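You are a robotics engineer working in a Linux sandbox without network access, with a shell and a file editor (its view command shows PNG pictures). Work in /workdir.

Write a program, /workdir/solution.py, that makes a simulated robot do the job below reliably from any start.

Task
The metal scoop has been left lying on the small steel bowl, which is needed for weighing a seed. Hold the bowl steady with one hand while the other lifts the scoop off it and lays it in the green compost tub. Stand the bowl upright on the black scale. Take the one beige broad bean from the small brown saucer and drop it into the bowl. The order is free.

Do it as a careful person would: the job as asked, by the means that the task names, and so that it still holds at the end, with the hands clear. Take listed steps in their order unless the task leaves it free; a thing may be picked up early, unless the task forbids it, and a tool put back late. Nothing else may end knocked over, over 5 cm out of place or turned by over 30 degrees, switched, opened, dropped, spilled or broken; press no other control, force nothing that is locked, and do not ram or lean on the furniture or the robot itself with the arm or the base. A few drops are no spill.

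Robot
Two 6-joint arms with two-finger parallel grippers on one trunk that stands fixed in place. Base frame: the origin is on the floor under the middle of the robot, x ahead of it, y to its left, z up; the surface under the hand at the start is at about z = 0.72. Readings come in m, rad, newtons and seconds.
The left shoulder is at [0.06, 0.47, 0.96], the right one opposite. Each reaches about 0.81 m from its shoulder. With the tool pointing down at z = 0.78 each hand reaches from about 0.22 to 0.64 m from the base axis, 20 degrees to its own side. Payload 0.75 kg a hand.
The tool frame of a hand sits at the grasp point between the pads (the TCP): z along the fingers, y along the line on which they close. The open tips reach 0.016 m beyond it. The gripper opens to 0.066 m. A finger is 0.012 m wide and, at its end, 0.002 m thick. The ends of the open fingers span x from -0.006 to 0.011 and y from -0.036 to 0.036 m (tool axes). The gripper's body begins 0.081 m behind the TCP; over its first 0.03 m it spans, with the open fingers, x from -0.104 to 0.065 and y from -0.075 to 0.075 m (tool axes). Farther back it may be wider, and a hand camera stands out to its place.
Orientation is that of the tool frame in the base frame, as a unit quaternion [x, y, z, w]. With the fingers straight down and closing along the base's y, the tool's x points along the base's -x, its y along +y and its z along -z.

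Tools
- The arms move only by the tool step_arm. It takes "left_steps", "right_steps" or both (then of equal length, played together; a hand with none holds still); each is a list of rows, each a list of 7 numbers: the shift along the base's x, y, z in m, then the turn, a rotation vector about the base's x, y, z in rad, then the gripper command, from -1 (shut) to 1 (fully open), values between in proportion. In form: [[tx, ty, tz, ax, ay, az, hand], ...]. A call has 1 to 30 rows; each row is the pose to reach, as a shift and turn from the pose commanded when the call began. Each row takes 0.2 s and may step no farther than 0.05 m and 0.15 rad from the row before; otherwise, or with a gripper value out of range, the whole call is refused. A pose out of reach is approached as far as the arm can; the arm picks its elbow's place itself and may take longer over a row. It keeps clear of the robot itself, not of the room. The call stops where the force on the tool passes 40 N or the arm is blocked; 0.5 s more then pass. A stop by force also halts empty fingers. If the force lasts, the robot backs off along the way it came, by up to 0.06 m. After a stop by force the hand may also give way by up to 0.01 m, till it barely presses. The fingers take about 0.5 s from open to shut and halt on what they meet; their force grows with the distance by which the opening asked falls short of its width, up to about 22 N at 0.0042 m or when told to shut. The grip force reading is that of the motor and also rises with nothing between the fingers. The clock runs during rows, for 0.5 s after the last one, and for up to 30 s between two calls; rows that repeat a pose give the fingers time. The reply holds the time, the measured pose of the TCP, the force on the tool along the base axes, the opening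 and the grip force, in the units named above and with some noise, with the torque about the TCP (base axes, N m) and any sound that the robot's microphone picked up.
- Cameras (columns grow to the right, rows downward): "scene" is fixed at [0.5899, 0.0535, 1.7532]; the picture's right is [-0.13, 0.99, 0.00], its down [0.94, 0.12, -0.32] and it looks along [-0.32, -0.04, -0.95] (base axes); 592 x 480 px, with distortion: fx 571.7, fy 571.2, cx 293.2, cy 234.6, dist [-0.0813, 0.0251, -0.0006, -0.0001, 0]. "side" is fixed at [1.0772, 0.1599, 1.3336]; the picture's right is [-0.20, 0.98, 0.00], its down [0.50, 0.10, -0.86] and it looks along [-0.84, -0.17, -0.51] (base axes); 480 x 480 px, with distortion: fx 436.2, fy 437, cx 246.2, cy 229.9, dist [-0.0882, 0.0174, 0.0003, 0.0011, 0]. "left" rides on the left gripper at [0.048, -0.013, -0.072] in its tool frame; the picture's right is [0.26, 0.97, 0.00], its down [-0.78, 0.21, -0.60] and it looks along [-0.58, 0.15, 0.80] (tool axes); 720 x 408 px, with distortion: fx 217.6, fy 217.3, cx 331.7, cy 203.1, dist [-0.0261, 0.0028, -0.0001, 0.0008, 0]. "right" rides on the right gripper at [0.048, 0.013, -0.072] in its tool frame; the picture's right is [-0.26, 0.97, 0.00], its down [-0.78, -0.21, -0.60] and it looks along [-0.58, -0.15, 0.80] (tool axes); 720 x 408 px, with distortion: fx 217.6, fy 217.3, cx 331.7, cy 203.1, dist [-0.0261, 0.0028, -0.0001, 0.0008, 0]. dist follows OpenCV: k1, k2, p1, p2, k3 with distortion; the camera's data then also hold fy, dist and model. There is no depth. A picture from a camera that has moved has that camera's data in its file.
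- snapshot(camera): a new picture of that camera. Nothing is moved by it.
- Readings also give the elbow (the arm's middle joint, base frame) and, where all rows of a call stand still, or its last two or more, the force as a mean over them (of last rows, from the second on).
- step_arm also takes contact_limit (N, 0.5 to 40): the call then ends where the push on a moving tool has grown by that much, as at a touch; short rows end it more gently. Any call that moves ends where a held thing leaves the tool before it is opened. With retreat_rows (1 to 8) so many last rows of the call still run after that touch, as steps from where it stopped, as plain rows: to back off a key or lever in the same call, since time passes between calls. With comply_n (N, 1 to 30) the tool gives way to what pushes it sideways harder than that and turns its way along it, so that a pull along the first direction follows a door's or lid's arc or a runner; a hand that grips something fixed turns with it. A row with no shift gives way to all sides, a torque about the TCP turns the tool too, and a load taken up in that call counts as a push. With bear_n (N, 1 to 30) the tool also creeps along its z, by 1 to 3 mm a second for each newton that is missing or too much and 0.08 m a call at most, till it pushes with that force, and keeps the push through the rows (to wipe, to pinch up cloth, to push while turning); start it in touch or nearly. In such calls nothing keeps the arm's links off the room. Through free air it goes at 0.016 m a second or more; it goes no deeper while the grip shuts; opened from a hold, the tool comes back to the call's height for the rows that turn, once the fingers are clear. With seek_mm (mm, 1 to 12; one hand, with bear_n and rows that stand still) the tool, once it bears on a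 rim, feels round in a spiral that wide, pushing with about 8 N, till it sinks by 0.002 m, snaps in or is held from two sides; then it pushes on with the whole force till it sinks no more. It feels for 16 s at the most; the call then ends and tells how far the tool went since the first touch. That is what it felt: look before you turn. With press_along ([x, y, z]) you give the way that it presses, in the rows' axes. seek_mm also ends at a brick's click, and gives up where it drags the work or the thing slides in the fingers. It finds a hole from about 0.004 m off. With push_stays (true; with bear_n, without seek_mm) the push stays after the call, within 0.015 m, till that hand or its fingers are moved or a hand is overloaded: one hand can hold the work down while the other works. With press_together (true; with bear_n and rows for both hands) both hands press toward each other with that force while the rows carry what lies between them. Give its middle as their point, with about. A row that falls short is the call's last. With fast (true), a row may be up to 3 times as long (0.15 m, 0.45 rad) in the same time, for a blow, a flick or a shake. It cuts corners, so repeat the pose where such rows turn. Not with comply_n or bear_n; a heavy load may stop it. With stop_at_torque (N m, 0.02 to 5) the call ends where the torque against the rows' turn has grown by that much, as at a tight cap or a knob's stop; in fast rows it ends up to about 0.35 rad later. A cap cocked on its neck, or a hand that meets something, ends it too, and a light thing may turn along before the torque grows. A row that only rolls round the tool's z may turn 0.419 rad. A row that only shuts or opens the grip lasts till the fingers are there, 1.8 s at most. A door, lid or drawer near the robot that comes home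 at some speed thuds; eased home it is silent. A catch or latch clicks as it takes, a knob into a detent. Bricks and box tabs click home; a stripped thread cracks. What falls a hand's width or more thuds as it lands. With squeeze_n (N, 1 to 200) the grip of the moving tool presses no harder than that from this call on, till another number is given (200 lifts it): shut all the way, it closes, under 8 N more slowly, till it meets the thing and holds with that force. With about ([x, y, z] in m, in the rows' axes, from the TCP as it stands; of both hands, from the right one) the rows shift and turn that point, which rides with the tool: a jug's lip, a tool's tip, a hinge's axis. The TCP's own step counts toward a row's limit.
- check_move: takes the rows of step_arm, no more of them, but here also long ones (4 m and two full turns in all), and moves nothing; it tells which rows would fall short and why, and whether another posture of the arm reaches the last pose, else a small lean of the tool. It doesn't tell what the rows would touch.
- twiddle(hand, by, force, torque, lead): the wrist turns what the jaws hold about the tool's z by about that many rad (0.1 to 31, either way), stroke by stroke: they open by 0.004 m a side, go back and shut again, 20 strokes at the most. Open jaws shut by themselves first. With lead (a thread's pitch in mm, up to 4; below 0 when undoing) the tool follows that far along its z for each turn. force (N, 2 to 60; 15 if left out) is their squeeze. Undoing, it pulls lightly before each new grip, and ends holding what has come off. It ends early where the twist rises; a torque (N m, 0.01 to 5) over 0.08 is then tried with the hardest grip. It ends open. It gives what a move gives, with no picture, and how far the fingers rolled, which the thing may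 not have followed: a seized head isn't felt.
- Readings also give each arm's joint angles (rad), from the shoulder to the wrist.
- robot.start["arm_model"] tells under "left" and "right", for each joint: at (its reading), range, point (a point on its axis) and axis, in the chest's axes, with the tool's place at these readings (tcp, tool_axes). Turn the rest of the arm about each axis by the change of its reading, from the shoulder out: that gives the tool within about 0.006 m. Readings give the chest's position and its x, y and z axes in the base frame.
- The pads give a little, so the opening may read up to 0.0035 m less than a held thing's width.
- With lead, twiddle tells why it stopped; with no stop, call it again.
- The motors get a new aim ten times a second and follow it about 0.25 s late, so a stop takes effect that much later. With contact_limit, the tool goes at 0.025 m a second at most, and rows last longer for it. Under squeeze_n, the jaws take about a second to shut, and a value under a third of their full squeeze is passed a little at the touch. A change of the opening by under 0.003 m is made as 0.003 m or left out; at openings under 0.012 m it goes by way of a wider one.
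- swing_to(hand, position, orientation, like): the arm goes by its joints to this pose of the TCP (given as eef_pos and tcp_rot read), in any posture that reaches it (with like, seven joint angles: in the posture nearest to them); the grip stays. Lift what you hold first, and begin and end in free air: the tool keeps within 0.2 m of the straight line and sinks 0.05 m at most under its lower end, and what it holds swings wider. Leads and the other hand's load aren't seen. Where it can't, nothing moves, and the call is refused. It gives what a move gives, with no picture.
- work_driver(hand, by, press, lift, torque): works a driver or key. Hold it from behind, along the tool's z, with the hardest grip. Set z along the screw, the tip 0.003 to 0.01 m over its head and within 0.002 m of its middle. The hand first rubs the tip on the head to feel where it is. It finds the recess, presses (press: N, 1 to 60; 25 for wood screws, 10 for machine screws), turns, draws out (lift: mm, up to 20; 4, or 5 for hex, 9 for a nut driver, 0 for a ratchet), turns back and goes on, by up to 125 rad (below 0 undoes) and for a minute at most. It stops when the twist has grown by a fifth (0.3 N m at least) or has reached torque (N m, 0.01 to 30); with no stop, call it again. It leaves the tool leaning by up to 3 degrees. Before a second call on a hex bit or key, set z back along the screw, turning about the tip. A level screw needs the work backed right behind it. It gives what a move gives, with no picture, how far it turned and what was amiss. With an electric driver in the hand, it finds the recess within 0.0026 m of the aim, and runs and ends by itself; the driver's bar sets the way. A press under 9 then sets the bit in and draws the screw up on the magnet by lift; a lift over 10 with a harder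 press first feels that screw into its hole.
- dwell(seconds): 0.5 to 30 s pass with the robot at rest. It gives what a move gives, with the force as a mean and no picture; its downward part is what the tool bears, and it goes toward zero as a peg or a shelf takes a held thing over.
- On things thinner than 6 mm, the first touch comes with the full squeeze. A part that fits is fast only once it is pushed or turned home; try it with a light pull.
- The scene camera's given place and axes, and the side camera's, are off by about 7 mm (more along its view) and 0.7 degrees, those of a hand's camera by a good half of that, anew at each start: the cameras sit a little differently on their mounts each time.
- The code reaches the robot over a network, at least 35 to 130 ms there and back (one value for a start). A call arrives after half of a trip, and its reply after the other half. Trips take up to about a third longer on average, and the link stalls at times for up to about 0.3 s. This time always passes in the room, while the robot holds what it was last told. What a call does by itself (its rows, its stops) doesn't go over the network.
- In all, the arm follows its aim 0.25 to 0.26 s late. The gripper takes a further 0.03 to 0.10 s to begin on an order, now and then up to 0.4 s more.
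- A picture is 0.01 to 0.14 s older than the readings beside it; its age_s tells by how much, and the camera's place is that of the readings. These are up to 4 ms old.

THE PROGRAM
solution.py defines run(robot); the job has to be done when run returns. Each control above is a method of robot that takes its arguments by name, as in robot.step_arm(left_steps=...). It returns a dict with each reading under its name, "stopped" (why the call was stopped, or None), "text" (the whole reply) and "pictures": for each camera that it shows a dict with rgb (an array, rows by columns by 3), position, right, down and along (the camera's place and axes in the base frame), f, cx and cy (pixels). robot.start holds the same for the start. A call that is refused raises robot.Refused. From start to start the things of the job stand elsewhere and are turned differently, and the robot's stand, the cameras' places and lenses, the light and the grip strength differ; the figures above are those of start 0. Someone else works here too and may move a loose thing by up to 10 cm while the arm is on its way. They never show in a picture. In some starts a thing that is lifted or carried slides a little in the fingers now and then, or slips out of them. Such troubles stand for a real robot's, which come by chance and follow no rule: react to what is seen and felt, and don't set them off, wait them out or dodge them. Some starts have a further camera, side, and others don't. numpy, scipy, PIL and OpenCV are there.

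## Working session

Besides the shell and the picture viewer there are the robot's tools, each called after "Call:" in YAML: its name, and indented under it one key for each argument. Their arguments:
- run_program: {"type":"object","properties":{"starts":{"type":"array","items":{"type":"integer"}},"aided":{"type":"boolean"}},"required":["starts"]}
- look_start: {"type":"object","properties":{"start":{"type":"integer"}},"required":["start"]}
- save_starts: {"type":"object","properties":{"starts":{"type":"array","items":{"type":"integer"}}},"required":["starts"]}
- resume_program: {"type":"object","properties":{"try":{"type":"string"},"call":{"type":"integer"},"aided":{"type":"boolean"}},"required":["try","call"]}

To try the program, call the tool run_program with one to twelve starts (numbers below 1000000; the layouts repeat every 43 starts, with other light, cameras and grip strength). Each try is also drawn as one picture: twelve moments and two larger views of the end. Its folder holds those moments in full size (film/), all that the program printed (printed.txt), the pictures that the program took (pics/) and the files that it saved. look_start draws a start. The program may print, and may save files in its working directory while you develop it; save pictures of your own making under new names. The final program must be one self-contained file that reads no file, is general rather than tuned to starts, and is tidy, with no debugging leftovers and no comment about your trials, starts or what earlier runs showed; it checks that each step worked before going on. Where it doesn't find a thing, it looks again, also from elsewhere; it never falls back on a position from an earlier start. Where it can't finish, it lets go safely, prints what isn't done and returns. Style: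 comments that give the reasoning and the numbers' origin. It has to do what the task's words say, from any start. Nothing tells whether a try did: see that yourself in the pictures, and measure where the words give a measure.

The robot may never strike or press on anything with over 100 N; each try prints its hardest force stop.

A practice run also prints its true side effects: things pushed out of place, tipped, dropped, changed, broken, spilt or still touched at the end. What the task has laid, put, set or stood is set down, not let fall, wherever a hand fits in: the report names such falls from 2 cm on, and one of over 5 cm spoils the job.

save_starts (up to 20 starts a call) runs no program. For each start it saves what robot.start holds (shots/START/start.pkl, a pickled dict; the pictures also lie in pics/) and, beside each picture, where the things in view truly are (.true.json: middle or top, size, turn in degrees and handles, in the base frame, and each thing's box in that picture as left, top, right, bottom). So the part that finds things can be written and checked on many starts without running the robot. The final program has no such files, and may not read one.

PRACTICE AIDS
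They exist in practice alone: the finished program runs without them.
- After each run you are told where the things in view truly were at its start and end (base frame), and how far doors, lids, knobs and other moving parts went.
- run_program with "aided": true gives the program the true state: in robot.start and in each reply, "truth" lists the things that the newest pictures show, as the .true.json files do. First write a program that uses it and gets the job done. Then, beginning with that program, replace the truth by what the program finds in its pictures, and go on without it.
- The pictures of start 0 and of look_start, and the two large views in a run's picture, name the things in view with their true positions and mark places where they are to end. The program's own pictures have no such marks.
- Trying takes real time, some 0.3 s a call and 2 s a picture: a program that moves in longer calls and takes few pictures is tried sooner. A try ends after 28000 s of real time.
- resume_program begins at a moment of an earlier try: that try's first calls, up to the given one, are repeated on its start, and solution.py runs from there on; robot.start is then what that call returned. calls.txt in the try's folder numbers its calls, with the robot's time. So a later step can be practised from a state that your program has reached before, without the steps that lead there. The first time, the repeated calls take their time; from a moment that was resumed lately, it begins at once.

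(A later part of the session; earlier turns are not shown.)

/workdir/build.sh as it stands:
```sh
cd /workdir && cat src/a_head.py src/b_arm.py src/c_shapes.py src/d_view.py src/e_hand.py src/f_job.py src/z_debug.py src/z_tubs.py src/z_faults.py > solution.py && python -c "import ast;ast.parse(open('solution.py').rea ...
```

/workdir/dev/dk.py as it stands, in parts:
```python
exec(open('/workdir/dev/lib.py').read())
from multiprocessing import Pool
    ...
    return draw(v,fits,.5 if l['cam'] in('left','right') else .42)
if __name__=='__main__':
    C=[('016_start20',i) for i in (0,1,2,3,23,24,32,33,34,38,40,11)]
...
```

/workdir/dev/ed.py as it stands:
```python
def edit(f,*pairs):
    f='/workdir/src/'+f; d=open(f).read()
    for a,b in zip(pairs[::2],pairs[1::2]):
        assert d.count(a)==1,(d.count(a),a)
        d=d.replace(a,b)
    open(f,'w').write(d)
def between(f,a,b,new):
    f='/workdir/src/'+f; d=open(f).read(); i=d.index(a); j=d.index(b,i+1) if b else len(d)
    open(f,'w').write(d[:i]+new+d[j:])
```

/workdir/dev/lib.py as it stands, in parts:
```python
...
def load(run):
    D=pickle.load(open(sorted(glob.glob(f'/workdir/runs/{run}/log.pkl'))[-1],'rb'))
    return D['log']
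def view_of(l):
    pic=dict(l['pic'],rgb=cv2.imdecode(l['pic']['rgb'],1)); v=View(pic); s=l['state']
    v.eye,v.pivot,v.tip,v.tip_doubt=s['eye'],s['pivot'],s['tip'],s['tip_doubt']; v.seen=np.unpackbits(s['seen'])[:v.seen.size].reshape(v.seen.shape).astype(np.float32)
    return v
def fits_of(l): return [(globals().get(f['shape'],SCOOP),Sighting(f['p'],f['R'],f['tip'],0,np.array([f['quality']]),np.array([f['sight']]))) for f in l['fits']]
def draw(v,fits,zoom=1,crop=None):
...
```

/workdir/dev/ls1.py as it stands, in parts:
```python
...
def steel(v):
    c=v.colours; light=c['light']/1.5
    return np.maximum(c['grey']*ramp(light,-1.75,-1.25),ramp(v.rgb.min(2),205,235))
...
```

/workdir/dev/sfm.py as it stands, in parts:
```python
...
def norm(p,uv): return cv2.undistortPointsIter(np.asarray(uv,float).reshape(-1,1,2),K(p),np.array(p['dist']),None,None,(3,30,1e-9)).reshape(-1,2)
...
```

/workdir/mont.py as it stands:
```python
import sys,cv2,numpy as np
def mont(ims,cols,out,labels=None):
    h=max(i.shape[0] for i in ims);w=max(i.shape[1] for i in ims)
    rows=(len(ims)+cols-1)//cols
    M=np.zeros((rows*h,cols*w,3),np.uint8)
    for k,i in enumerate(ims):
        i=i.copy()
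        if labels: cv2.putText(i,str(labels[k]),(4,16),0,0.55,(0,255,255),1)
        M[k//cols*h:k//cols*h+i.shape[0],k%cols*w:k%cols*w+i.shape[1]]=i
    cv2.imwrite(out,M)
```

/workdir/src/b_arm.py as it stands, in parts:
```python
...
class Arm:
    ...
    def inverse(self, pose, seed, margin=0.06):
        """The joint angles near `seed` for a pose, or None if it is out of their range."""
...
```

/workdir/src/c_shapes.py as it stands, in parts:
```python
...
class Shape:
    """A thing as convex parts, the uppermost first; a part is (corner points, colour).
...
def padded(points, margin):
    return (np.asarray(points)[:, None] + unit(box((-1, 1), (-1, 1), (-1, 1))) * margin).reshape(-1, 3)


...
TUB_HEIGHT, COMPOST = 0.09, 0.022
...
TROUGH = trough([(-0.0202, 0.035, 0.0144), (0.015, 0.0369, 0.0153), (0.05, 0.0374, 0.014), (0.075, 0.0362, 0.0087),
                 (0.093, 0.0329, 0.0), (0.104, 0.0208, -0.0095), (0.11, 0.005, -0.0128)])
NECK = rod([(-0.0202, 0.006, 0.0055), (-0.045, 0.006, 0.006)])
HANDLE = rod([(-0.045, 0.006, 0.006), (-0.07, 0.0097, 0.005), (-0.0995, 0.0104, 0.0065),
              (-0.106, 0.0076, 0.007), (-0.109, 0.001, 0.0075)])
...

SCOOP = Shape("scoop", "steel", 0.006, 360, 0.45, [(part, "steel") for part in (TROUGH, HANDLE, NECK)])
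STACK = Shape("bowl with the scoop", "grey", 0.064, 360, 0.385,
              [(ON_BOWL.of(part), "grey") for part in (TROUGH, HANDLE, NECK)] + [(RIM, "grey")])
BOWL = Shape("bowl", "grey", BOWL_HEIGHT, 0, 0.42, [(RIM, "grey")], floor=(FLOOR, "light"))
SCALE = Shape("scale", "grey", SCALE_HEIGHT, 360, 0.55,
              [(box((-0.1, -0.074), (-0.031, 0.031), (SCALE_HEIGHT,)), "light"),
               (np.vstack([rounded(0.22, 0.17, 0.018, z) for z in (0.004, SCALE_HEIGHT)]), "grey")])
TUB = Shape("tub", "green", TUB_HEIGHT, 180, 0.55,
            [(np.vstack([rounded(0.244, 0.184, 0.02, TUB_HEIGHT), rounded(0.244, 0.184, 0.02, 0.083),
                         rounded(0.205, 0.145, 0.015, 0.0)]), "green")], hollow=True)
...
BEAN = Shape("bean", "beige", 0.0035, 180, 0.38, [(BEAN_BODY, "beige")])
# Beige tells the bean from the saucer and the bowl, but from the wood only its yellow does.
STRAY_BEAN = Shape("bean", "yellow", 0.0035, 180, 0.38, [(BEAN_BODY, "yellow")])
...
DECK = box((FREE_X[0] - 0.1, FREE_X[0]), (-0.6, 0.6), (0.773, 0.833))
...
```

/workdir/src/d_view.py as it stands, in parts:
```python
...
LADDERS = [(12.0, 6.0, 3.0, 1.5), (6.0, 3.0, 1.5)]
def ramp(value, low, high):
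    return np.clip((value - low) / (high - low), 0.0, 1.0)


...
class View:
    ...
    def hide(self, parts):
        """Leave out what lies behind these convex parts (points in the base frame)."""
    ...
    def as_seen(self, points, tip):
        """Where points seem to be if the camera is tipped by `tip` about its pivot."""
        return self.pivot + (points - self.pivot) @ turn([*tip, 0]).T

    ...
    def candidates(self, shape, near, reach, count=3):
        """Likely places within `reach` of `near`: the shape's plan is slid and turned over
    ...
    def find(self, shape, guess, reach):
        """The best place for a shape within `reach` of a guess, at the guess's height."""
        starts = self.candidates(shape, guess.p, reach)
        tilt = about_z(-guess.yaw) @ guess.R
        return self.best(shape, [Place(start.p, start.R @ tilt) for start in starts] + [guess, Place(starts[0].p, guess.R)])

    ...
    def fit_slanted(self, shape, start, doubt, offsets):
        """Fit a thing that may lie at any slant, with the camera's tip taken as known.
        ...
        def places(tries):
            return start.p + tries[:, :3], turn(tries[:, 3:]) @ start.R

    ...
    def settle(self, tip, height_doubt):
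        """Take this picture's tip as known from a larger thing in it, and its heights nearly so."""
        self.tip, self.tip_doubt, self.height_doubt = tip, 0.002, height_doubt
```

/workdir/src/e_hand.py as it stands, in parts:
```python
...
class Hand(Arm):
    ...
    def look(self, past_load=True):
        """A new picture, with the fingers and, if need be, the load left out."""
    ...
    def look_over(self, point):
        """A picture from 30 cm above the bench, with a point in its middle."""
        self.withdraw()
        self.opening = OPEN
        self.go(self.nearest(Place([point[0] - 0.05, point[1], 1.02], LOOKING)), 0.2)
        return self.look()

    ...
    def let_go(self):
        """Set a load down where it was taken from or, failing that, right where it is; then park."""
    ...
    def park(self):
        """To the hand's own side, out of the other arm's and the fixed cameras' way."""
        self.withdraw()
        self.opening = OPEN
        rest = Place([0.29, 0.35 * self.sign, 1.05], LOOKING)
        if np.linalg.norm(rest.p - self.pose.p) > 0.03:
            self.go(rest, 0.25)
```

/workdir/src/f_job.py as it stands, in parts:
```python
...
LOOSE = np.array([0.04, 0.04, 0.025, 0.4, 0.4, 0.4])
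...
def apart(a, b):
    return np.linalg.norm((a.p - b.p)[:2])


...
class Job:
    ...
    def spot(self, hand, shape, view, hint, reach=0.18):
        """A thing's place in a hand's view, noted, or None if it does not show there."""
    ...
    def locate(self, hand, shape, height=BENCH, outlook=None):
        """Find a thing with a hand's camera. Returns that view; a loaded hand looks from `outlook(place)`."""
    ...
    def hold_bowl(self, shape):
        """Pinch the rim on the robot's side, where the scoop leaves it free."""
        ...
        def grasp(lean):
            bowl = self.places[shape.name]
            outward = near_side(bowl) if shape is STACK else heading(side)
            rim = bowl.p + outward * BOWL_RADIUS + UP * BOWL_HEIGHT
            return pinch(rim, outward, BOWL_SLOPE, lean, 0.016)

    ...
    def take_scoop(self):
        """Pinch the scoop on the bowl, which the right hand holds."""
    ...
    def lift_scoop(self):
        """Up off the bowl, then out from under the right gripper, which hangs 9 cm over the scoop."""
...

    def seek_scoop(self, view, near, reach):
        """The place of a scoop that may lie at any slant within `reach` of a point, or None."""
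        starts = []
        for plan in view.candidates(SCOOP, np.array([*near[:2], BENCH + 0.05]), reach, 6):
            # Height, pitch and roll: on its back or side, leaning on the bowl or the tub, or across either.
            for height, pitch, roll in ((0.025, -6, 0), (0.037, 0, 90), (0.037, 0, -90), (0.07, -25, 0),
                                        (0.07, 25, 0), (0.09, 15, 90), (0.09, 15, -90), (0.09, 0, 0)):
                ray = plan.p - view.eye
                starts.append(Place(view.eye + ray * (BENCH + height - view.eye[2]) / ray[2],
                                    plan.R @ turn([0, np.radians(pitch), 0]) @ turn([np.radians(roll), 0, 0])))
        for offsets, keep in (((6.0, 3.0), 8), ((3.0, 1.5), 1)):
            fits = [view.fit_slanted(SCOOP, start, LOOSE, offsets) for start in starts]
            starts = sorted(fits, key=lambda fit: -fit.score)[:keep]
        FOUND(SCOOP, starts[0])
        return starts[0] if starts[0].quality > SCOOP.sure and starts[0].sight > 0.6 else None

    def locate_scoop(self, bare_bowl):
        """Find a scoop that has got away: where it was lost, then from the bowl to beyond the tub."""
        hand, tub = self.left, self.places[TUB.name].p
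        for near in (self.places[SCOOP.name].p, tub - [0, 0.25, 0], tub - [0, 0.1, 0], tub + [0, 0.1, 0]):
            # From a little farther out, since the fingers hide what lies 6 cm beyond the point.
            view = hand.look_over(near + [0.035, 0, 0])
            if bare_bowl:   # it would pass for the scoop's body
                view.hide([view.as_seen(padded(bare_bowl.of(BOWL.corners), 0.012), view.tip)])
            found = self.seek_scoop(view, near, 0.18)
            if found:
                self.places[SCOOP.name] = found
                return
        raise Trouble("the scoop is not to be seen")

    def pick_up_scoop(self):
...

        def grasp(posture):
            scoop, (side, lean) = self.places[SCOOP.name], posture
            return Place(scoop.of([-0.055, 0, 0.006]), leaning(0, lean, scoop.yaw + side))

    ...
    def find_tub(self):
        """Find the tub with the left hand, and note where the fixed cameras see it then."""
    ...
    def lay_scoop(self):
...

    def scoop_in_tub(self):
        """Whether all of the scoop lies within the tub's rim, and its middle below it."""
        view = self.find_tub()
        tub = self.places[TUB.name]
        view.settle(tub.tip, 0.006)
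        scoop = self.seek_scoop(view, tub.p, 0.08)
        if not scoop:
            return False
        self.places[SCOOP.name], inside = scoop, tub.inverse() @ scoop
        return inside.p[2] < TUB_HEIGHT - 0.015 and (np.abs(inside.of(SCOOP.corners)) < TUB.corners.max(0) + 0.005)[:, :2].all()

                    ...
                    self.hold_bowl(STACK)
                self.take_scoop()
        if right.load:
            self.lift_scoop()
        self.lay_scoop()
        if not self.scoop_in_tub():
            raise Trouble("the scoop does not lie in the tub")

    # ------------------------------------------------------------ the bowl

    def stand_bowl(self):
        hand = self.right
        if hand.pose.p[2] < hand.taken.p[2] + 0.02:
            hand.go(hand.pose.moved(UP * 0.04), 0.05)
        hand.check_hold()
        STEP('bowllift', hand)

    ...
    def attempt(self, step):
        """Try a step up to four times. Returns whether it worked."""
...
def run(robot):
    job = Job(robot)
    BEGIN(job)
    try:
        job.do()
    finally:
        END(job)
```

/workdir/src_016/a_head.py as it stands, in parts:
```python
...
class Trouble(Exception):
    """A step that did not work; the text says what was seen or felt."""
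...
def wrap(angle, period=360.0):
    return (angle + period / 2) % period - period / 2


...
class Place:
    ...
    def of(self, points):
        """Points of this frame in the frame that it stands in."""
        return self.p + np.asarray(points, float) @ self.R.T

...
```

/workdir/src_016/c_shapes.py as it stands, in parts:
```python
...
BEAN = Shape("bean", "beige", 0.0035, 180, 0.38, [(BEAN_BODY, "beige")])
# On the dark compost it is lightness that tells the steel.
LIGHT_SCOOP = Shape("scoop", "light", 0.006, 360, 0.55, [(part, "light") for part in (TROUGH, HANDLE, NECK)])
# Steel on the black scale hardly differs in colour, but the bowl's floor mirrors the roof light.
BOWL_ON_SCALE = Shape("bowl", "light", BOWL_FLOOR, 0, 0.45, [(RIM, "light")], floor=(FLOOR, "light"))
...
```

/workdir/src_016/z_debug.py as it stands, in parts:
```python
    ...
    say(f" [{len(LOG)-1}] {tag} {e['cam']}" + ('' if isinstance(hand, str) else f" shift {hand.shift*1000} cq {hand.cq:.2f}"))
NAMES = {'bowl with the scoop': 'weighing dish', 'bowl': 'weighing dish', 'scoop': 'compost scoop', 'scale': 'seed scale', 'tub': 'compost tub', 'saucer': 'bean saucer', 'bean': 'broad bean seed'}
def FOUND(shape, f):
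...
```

```bash
cd /workdir && cat > /tmp/e4.py <<'EOF'
exec(open('/workdir/dev/ed.py').read())
between('f_job.py','    def do(self):','def run(robot)','''    def let_go(self):
        for hand in (self.left, self.right):
            self.attempt(hand.let_go)

    def do(self):
        """Work through the steps. One is tried if the one before has got far enough to clear its way."""
        self.attempt(self.survey)
        undone = []
        for step, needed, text in ((self.move_scoop, SCALE, "scoop laid in the tub"),
                                   (self.move_bowl, SCOOP, "bowl stood on the scale"),
                                   (self.move_bean, BOWL, "bean dropped into the bowl")):
            if needed.name not in self.places or not self.attempt(step):
                undone.append(text)
                self.let_go()
        self.let_go()
        print("Not done: " + "; ".join(undone) if undone else "Done.")


''')
EOF
python /tmp/e4.py; sh build.sh; cat > dev/ls2.py <<'EOF'
exec(open('/workdir/dev/lib.py').read())
from multiprocessing import Pool
FOUND=lambda s,f: F.append(f)
F=[]
def one(run):
    L=load(run); out=''
    # covered bowl
    i=[i for i,l in enumerate(L) if l['cam']=='right' and l['fits'] and l['fits'][0]['shape']=='STACK'][0]
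    v=view_of(L[i]); st=fits_of(L[i])[0][1]; b=v.find(BOWL,st,.12); out+=f"{run} stack {st.quality:.2f} as bowl {b.quality:.2f} |"
    i=[i for i,l in enumerate(L) if l['cam']=='left' and l['fits'] and l['fits'][0]['shape']=='TUB' and i>15][0]
    l=L[i]; v=view_of(l); v.hide([v.as_seen(DECK,v.tip)]); tub=fits_of(l)[0][1]; v.settle(tub.tip,.006); t0=time.time()
    Job.seek_scoop(None,v,tub.p,.08); f=F[-1]; t=l['truth']['compost scoop']; ins=tub.inverse()@f
    out+=f" in tub q {f.quality:.2f} s {f.sight:.2f} z {ins.p[2]*1000:.0f} true {t['centre'][2]*1000-720:.0f} plan {np.abs(ins.of(SCOOP.corners)).max(0)[:2]*1000} yaw {wrap(f.yaw-t['yaw']-180):.0f} {time.time()-t0:.0f}s"
    print(out)
if __name__=='__main__':
    Pool(4).map(one,[os.path.basename(os.path.dirname(r)) for r in sorted(glob.glob('runs/01[56]_*/log.pkl'))])
EOF
nproc; python dev/ls2.py
```

```text
 1556  9348 77901 solution.py
2
015_start15 stack 0.24 as bowl 0.61 | in tub q 0.62 s 1.00 z 42 true 41 plan [102.8  73.4] yaw -0 6s
015_start16 stack 0.25 as bowl 0.60 | in tub q 0.66 s 1.00 z 40 true 42 plan [101.4  77.8] yaw -2 6s
016_start18 stack 0.26 as bowl 0.61 | in tub q 0.42 s 1.00 z 29 true 42 plan [150.2  69.6] yaw 133 5s
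016_start19 stack 0.25 as bowl 0.51 | in tub q 0.74 s 1.00 z 35 true 42 plan [94.5 72.4] yaw 2 6s
015_start17 stack 0.24 as bowl 0.63 | in tub q 0.67 s 1.00 z 41 true 41 plan [99.3 74.4] yaw -0 6s
015_start4 stack 0.28 as bowl 0.57 | in tub q 0.66 s 1.00 z 44 true 42 plan [104.8  63.4] yaw -4 6s
016_start26 stack 0.25 as bowl 0.61 | in tub q 0.65 s 1.00 z 34 true 41 plan [102.9  73.2] yaw 1 6s
016_start27 stack 0.29 as bowl 0.57 | in tub q 0.62 s 1.00 z 45 true 41 plan [100.9  71.6] yaw -3 6s
015_start11 stack 0.26 as bowl 0.52 | in tub q 0.59 s 1.00 z 39 true 41 plan [96.8 71.8] yaw -3 6s
015_start13 stack 0.28 as bowl 0.50 | in tub q 0.65 s 1.00 z 38 true 42 plan [110.3  75.1] yaw -2 6s
016_start23 stack 0.30 as bowl 0.54 | in tub q 0.68 s 1.00 z 36 true 41 plan [103.7  74.1] yaw 4 6s
016_start24 stack 0.24 as bowl 0.60 | in tub q 0.64 s 1.00 z 36 true 42 plan [97.3 79.5] yaw -1 6s
016_start28 stack 0.16 as bowl 0.41 | in tub q 0.53 s 1.00 z 37 true 43 plan [107.7  81.1] yaw -4 3s
016_start30 stack 0.26 as bowl 0.55 | in tub q 0.61 s 1.00 z 35 true 39 plan [108.9  73. ] yaw 1 3s
015_start6 stack 0.28 as bowl 0.51 | in tub q 0.65 s 1.00 z 47 true 42 plan [101.5  79.5] yaw 2 6s
015_start8 stack 0.27 as bowl 0.46 | in tub q 0.70 s 1.00 z 36 true 40 plan [107.8  71.9] yaw -0 6s
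016_start20 stack 0.28 as bowl 0.54 | in tub q 0.47 s 0.90 z 78 true 79 plan [82.8 64.8] yaw 1 6s
016_start22 stack 0.31 as bowl 0.50 | in tub q 0.69 s 1.00 z 34 true 41 plan [101.9  71. ] yaw 1 6s
```

```bash
cd /workdir && sed -i "s/^def fits_of(l): .*/def fits_of(l):\n    R=[]\n    for f in l['fits']:\n        s=Sighting(f['p'],f['R'],f['tip'],0,np.zeros(1),np.zeros(1)); s.quality,s.sight=f['quality'],f['sight']; R.append((globals().get(f['shape'],SCOOP),s))\n    return R/" dev/lib.py && cat > dev/ls3.py <<'EOF'
exec(open('/workdir/dev/lib.py').read())
ims=[]
for run in ('016_start18','016_start28','015_start11','016_start19'):
    L=load(run)
    i=[i for i,l in enumerate(L) if l['cam']=='left' and l['fits'] and l['fits'][0]['shape']=='TUB' and i>15][0]
    l=L[i]; v=view_of(l); tub=fits_of(l)[0][1]; v.settle(tub.tip,.006)
    print([ (np.round((c.p-tub.p)[:2]*1000).tolist(),round(wrap(c.yaw-l['truth']['compost scoop']['yaw']-180))) for c in v.candidates(SCOOP,np.array([*tub.p[:2],.77]),.08,6)], round(fits_of(l)[1][1].quality,2))
    a=draw(v,[(TUB,tub)],1.3,(360,300)); v.rgb=np.dstack([v.colours['steel']*255]*3); ims.append(np.vstack([a,draw(v,[(TUB,tub)],1.3,(360,300))]))
mont(ims,4,'v/a.png',['']*4)
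EOF
python dev/ls3.py
```

```text
Traceback (most recent call last):
  File "/workdir/dev/ls3.py", line 7, in <module>
    print([ (np.round((c.p-tub.p)[:2]*1000).tolist(),round(wrap(c.yaw-l['truth']['compost scoop']['yaw']-180))) for c in v.candidates(SCOOP,np.array([*tub.p[:2],.77]),.08,6)], round(fits_of(l)[1][1].quality,2))
                                                                                                                                                                                      ~~~~~~~~~~^^^
IndexError: list index out of range
```

View /workdir/v/a.png

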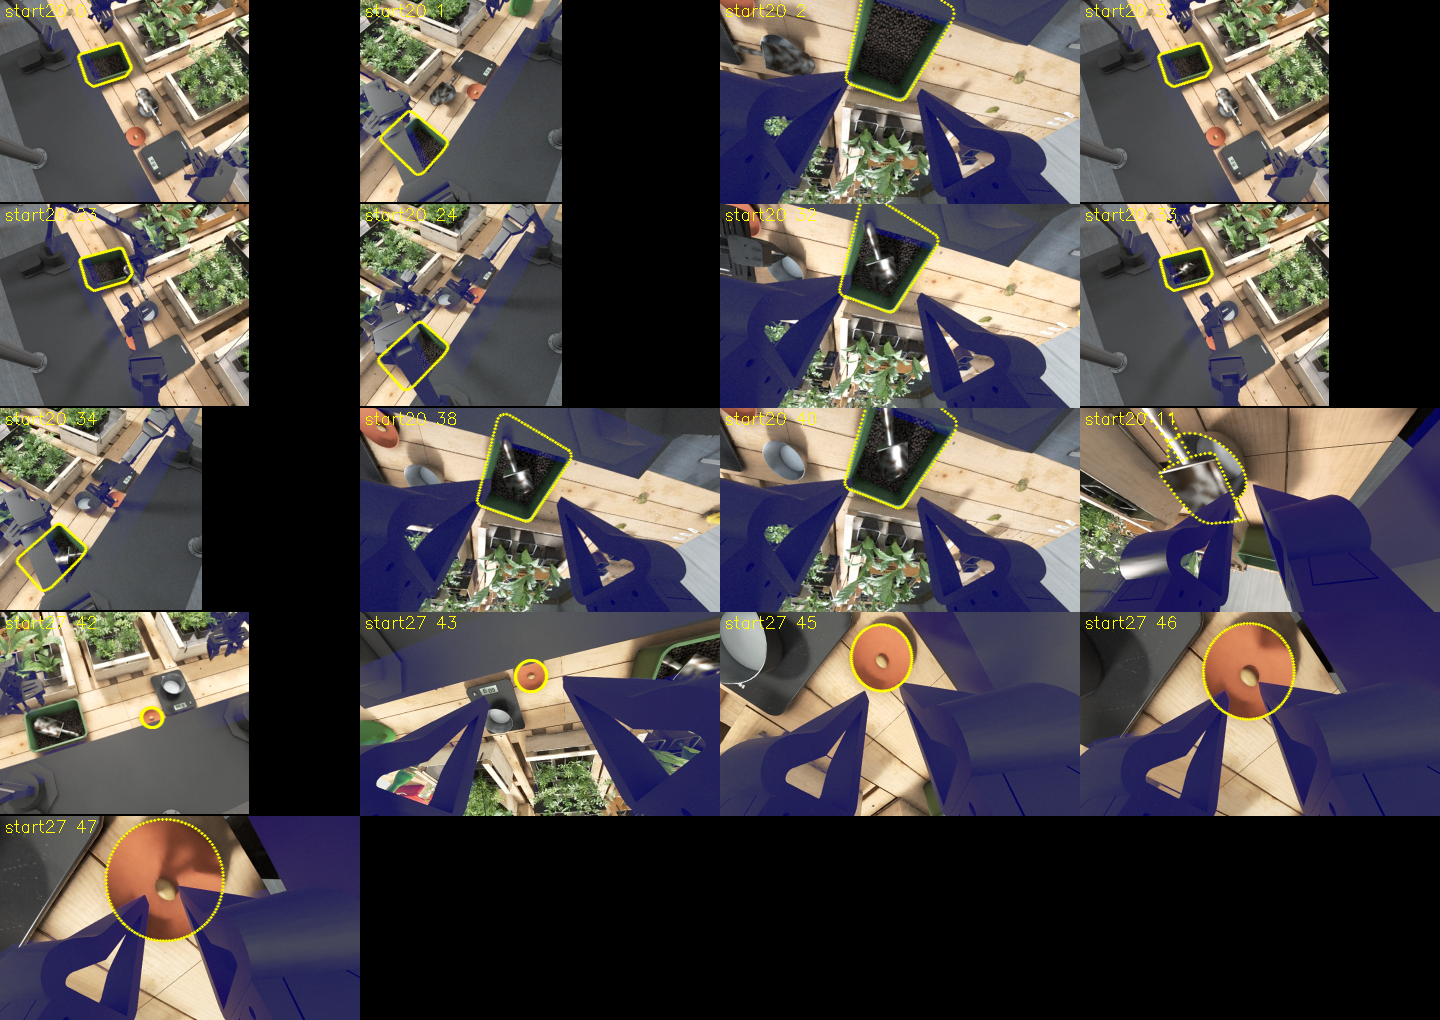

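```bash
cd /workdir && sed -i 's/, round(fits_of(l)\[1\]\[1\].quality,2))/)/' dev/ls3.py && python dev/ls3.py
```

```text
[([72.0, 28.0], 147), ([56.0, 36.0], -109), ([72.0, 32.0], -177), ([56.0, -48.0], 58), ([64.0, 32.0], -151), ([-8.0, 36.0], -41)]
[([4.0, -16.0], -5), ([28.0, 68.0], 177), ([20.0, 64.0], -157), ([32.0, -16.0], 21), ([-12.0, -4.0], -31), ([52.0, 48.0], 146)]
[([-8.0, -8.0], -6), ([32.0, 68.0], 177), ([20.0, 72.0], -157), ([20.0, -12.0], 20), ([52.0, 52.0], 151), ([-8.0, -72.0], -6)]
[([-4.0, -8.0], 0), ([0.0, 72.0], 177), ([-12.0, 76.0], -157), ([-20.0, 0.0], -26), ([24.0, 68.0], 151), ([20.0, 0.0], 26)]
```

View /workdir/v/a.png

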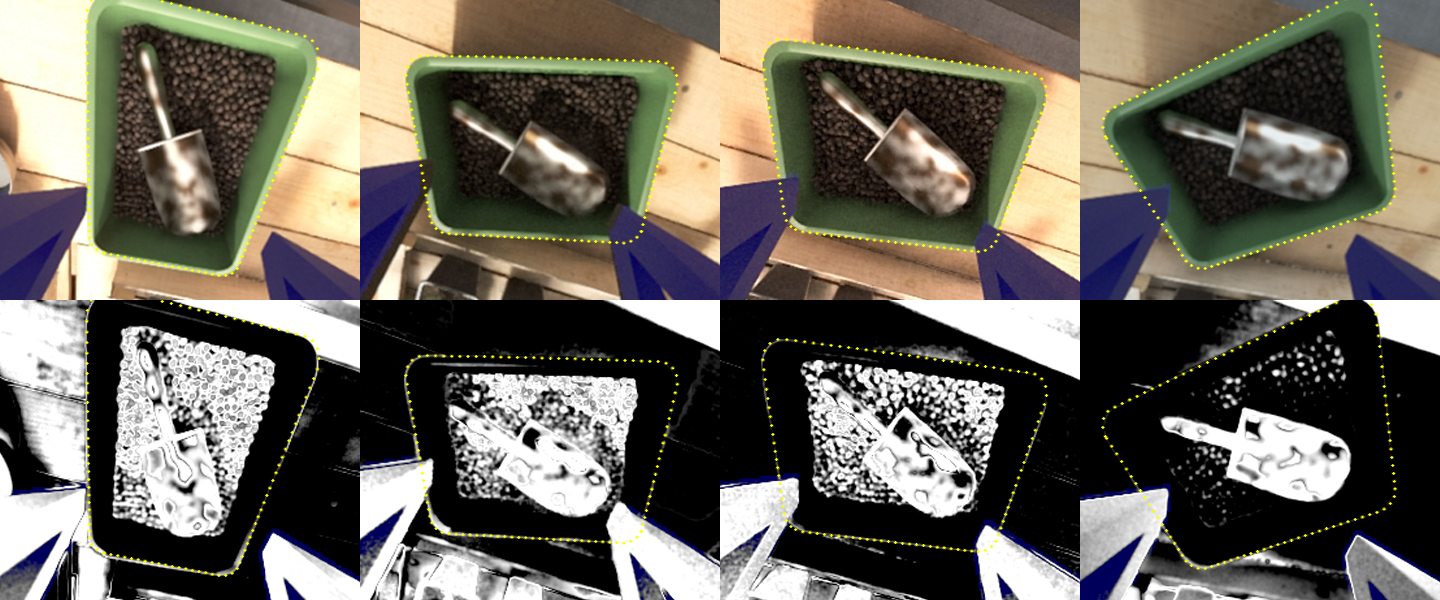

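```bash
cd /workdir && cat > /tmp/e5.py <<'EOF'
exec(open('/workdir/dev/ed.py').read())
edit('c_shapes.py','''# Beige tells the bean''','''# On the dark compost it is lightness that tells the steel.
LIGHT_SCOOP = Shape("scoop", "light", 0.006, 360, 0.55, [(part, "light") for part in (TROUGH, HANDLE, NECK)])
# Beige tells the bean''')
edit('f_job.py','def seek_scoop(self, view, near, reach):','def seek_scoop(self, view, shape, near, reach):',
'view.candidates(SCOOP, np','view.candidates(shape, np','view.fit_slanted(SCOOP, start, LOOSE','view.fit_slanted(shape, start, LOOSE',
'FOUND(SCOOP, starts[0])','FOUND(shape, starts[0])','starts[0].quality > SCOOP.sure','starts[0].quality > shape.sure',
'self.seek_scoop(view, tub.p, 0.08)','self.seek_scoop(view, LIGHT_SCOOP, tub.p, 0.08)')
EOF
python /tmp/e5.py; cat > dev/ls4.py <<'EOF'
exec(open('/workdir/dev/lib.py').read())
from multiprocessing import Pool
FOUND=lambda s,f: F.append(f)
F=[]
def intub(run):
    L=load(run)
    i=[i for i,l in enumerate(L) if l['cam']=='left' and l['fits'] and l['fits'][0]['shape']=='TUB' and i>15][0]
    l=L[i]; v=view_of(l); v.hide([v.as_seen(DECK,v.tip)]); tub=fits_of(l)[0][1]; v.settle(tub.tip,.006)
    Job.seek_scoop(None,v,LIGHT_SCOOP,tub.p,.08); f=F[-1]; t=l['truth']['compost scoop']; ins=tub.inverse()@f
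    o=f"{run[4:]} q {f.quality:.2f} z {ins.p[2]*1000:.0f} plan {np.abs(ins.of(SCOOP.corners)).max(0)[:2]*1000} yaw {wrap(f.yaw-t['yaw']-180):.0f}"
    i=[i for i,l in enumerate(L) if l['cam']=='left' and l['fits'] and l['fits'][0]['shape']=='TUB'][0]
    l=L[i]; v=view_of(l); v.hide([v.as_seen(DECK,v.tip)]); tub=fits_of(l)[0][1]; v.settle(tub.tip,.006)
    Job.seek_scoop(None,v,LIGHT_SCOOP,tub.p,.08); print(o,f'| empty tub q {F[-1].quality:.2f}')
def loose(a):
    run,i=a; l=load(run)[i]; t=l['truth']['compost scoop']; o=f"{run[4:]} {i} true {np.array(t['centre'])*1000} t{t['tilt']}"
    for name in ('light','grey','A','B'):
        v=view_of(l); v.hide([v.as_seen(DECK,v.tip)]); c=v.colours; li=c['light']/1.5; white=ramp(v.rgb.min(2),205,235)
        c['steel']={'light':c['light'],'grey':c['grey'],'A':np.maximum(c['grey']*ramp(li,-2.0,-.6),white),'B':np.maximum(c['grey']*ramp(li,-1.75,-1.25),white)}[name]
        b=l['truth']['weighing dish']['centre']
        if np.hypot(b[0]-t['centre'][0],b[1]-t['centre'][1])>.08: v.hide([v.as_seen(padded(BOWL.corners+[b[0],b[1],.72],.015),v.tip)])
        Job.seek_scoop(None,v,LIGHT_SCOOP if name=='light' else SCOOP,np.array(t['centre'])+[.03,-.04,0],.18); f=F[-1]
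        o+=f" | {name} q {f.quality:.2f} s {f.sight:.1f} d {np.linalg.norm(f.p-t['centre'])*1000:.0f} y {wrap(f.yaw-t['yaw']-180):.0f}"
    print(o)
if __name__=='__main__':
    P=Pool(2)
    P.map(intub,[os.path.basename(os.path.dirname(r)) for r in sorted(glob.glob('runs/01[56]_*/log.pkl'))])
    P.map(loose,[('014_start7',23),('014_start7',27),('014_start7',44),('014_start8',24),('014_start9',23),('014_start9',27),('014_start9',36),('016_start20',40)])
EOF
python dev/ls4.py
```

```text
start11 q 0.82 z 28 plan [96.3 73.9] yaw -3 | empty tub q 0.48
start13 q 0.75 z 32 plan [114.   75.6] yaw -3 | empty tub q 0.37
start15 q 0.81 z 30 plan [107.   72.8] yaw 1 | empty tub q 0.45
start19 q 0.84 z 35 plan [93.7 73.3] yaw 1 | empty tub q 0.41
start20 q 0.64 z 5 plan [36.2 54.5] yaw -154 | empty tub q 0.38
start22 q 0.83 z 32 plan [101.9  73. ] yaw -0 | empty tub q 0.47
start27 q 0.81 z 35 plan [101.5  72.2] yaw -4 | empty tub q 0.44
start28 q 0.78 z 25 plan [107.4  89.2] yaw -7 | empty tub q 0.58
start30 q 0.83 z 30 plan [107.9  74.7] yaw -1 | empty tub q 0.45
start7 23 true [437. 177. 807.] t88 | light q 0.57 s 0.8 d 45 y -131 | grey q 0.50 s 1.0 d 164 y -12 | A q 0.75 s 0.4 d 173 y -164 | B q 0.44 s 1.0 d 189 y -102
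start7 44 true [436. 178. 807.] t85 | light q 0.47 s 1.0 d 43 y -126 | grey q 0.52 s 1.0 d 37 y 11 | A q 0.56 s 1.0 d 143 y -86 | B q 0.53 s 1.0 d 41 y 20
start9 23 true [384. 204. 794.] t22 | light q 0.79 s 0.8 d 9 y 4 | grey q 0.46 s 1.0 d 87 y -156 | A q 0.66 s 0.8 d 9 y 4 | B q 0.73 s 0.8 d 9 y 5
start9 36 true [387. 206. 793.] t23 | light q 0.76 s 1.0 d 23 y 7 | grey q 0.55 s 1.0 d 12 y 6 | A q 0.68 s 1.0 d 16 y 6 | B q 0.74 s 1.0 d 15 y 6
start16 q 0.79 z 28 plan [101.9  80.2] yaw -2 | empty tub q 0.39
start17 q 0.80 z 36 plan [97.1 75.8] yaw -1 | empty tub q 0.38
start4 q 0.77 z 34 plan [102.8  62. ] yaw -4 | empty tub q 0.30
start6 q 0.78 z 32 plan [102.4  83.3] yaw 3 | empty tub q 0.53
start8 q 0.84 z 34 plan [107.7  72.9] yaw -1 | empty tub q 0.44
start18 q 0.73 z 32 plan [107.3  63.4] yaw 1 | empty tub q 0.44
start23 q 0.80 z 29 plan [104.4  74.6] yaw 3 | empty tub q 0.49
start24 q 0.79 z 27 plan [97.5 81.8] yaw -2 | empty tub q 0.48
start26 q 0.77 z 28 plan [102.   72.7] yaw 1 | empty tub q 0.55
start7 27 true [437. 177. 807.] t88 | light q 0.54 s 1.0 d 13 y -101 | grey q 0.50 s 0.9 d 62 y 10 | A q 0.49 s 1.0 d 112 y -87 | B q 0.53 s 1.0 d 45 y 167
start8 24 true [415. -54. 780.] t26 | light q 0.58 s 1.0 d 161 y 3 | grey q 0.53 s 0.9 d 22 y 7 | A q 0.54 s 0.9 d 10 y -2 | B q 0.55 s 0.9 d 11 y -2
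start9 27 true [384. 204. 794.] t22 | light q 0.54 s 1.0 d 67 y -177 | grey q 0.55 s 0.9 d 3 y 4 | A q 0.59 s 0.9 d 2 y 4 | B q 0.68 s 0.9 d 4 y 4
start20 40 true [252. 297. 799.] t25 | light q 0.44 s 1.0 d 137 y 65 | grey q 0.38 s 1.0 d 54 y 72 | A q 0.39 s 0.8 d 66 y 15 | B q 0.45 s 1.0 d 68 y 15
```

```bash
cd /workdir && cat > /tmp/e6.py <<'EOF'
exec(open('/workdir/dev/ed.py').read())
edit('c_shapes.py','"light", 0.006, 360, 0.55,','"light", 0.006, 360, 0.62,','"steel", 0.006, 360, 0.45,','"steel", 0.006, 360, 0.5,')
between('f_job.py','    def locate_scoop(','        def grasp(posture):','''    def locate_scoop(self):
        """Find a scoop that has got away. Returns the shape by which it showed.

        The bare bowl would pass for the scoop's body, so it is left out till nothing else remains.
        """
        hand, tub, bowl = self.left, self.places[TUB.name].p, self.places[STACK.name].p
        cover = padded(bowl + BOWL.corners, 0.015)
        for near in (self.places[SCOOP.name].p, (bowl + tub) / 2, tub + [0, 0.1, 0], bowl - [0, 0.05, 0], bowl):
            # From a little farther out, since the fingers hide what lies 6 cm beyond the point.
            view = hand.look_over(near + [0.035, 0, 0])
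            if near is not bowl:
                view.hide([view.as_seen(cover, view.tip)])
            fits = [(found.quality - shape.sure, found, shape) for shape in (SCOOP, LIGHT_SCOOP)
                    if (found := self.seek_scoop(view, shape, near, 0.18))]
            if fits:
                _, self.places[SCOOP.name], shape = max(fits, key=lambda fit: fit[0])
                return shape
        raise Trouble("the scoop is not to be seen")

    def pick_up_scoop(self, shape):
        """Take a scoop that has got away by its neck, where it balances whichever way up it lies."""
        hand = self.left

        def see(slack):
            view, last = hand.look(), self.places[SCOOP.name]
            found = max((view.fit_slanted(shape, last, LOOSE / 2, offsets) for offsets in LADDERS),
                        key=lambda fit: fit.score)
            FOUND(shape, found)
            if found.quality < 0.7 * shape.sure or apart(found, last) > slack:
                raise Trouble("the scoop is not where it was")
            self.places[SCOOP.name] = found

''')
between('f_job.py','    def scoop_in_tub(','    # ------------------------------------------------------------ the bowl','''    def in_tub(self, scoop):
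        """Whether all of a scoop lies within the tub's rim, and its middle 15 mm below it."""
        inside = self.places[TUB.name].inverse() @ scoop
        plan = np.abs(inside.of(SCOOP.corners))[:, :2]
        return COMPOST - 0.005 < inside.p[2] < TUB_HEIGHT - 0.015 and (plan < TUB.corners.max(0)[:2] + 0.005).all()

    def scoop_seen_in_tub(self):
        view = self.find_tub()
        tub = self.places[TUB.name]
        view.settle(tub.tip, 0.006)
        scoop = self.seek_scoop(view, LIGHT_SCOOP, tub.p, 0.08)
        return scoop and self.in_tub(scoop)

    def scoop_back_on_bowl(self):
        """Whether the scoop lies across the bowl as before, within 35 degrees of the bench's length."""
        last = self.places[STACK.name]
        stack = self.spot(self.right, STACK, self.right.look_over(last.p), last, 0.12)
        return stack and abs(wrap(stack.yaw - 90, 180)) < 35

    def move_scoop(self):
        left, right = self.left, self.right
        if SCOOP.name not in self.places:
            if not right.load:
                self.locate(right, STACK)
                self.hold_bowl(STACK)
            self.take_scoop()
        elif not left.load:
            # It has slipped or lies badly: free the way, then see where it is.
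            right.let_go()
            if self.scoop_seen_in_tub():
                return
            if self.scoop_back_on_bowl():
                self.hold_bowl(STACK)
                self.take_scoop()
            else:
                right.park()
                shape = self.locate_scoop()
                if self.in_tub(self.places[SCOOP.name]):
                    return
                self.pick_up_scoop(shape)
        if right.load:
            self.lift_scoop()
        self.lay_scoop()
        if not self.scoop_seen_in_tub():
            raise Trouble("the scoop does not lie in the tub")

''')
EOF
python /tmp/e6.py; python --version; cat > src/z_faults.py <<'EOF'
FAULTS = {4: [('scooplift', 'drop')], 7: [('midway scoop', 'drop')], 8: [('bowllift', 'drop'), ('beanlift', 'drop')], 9: [('midway bean', 'drop')],
          10: [('midway bowl', 'drop'), ('beanlift', 'drop', (0.08, 0.02, 0.02))], 12: [('nearTub', 'tub', (0.03, -0.07, 20)), ('bowllift', 'scale', (0.05, -0.07, 15)), ('to bean', 'saucer', (0.06, 0.05, 0))]}
EOF
sh build.sh
```

```text
Python 3.13.15
 1569  9475 78898 solution.py
```

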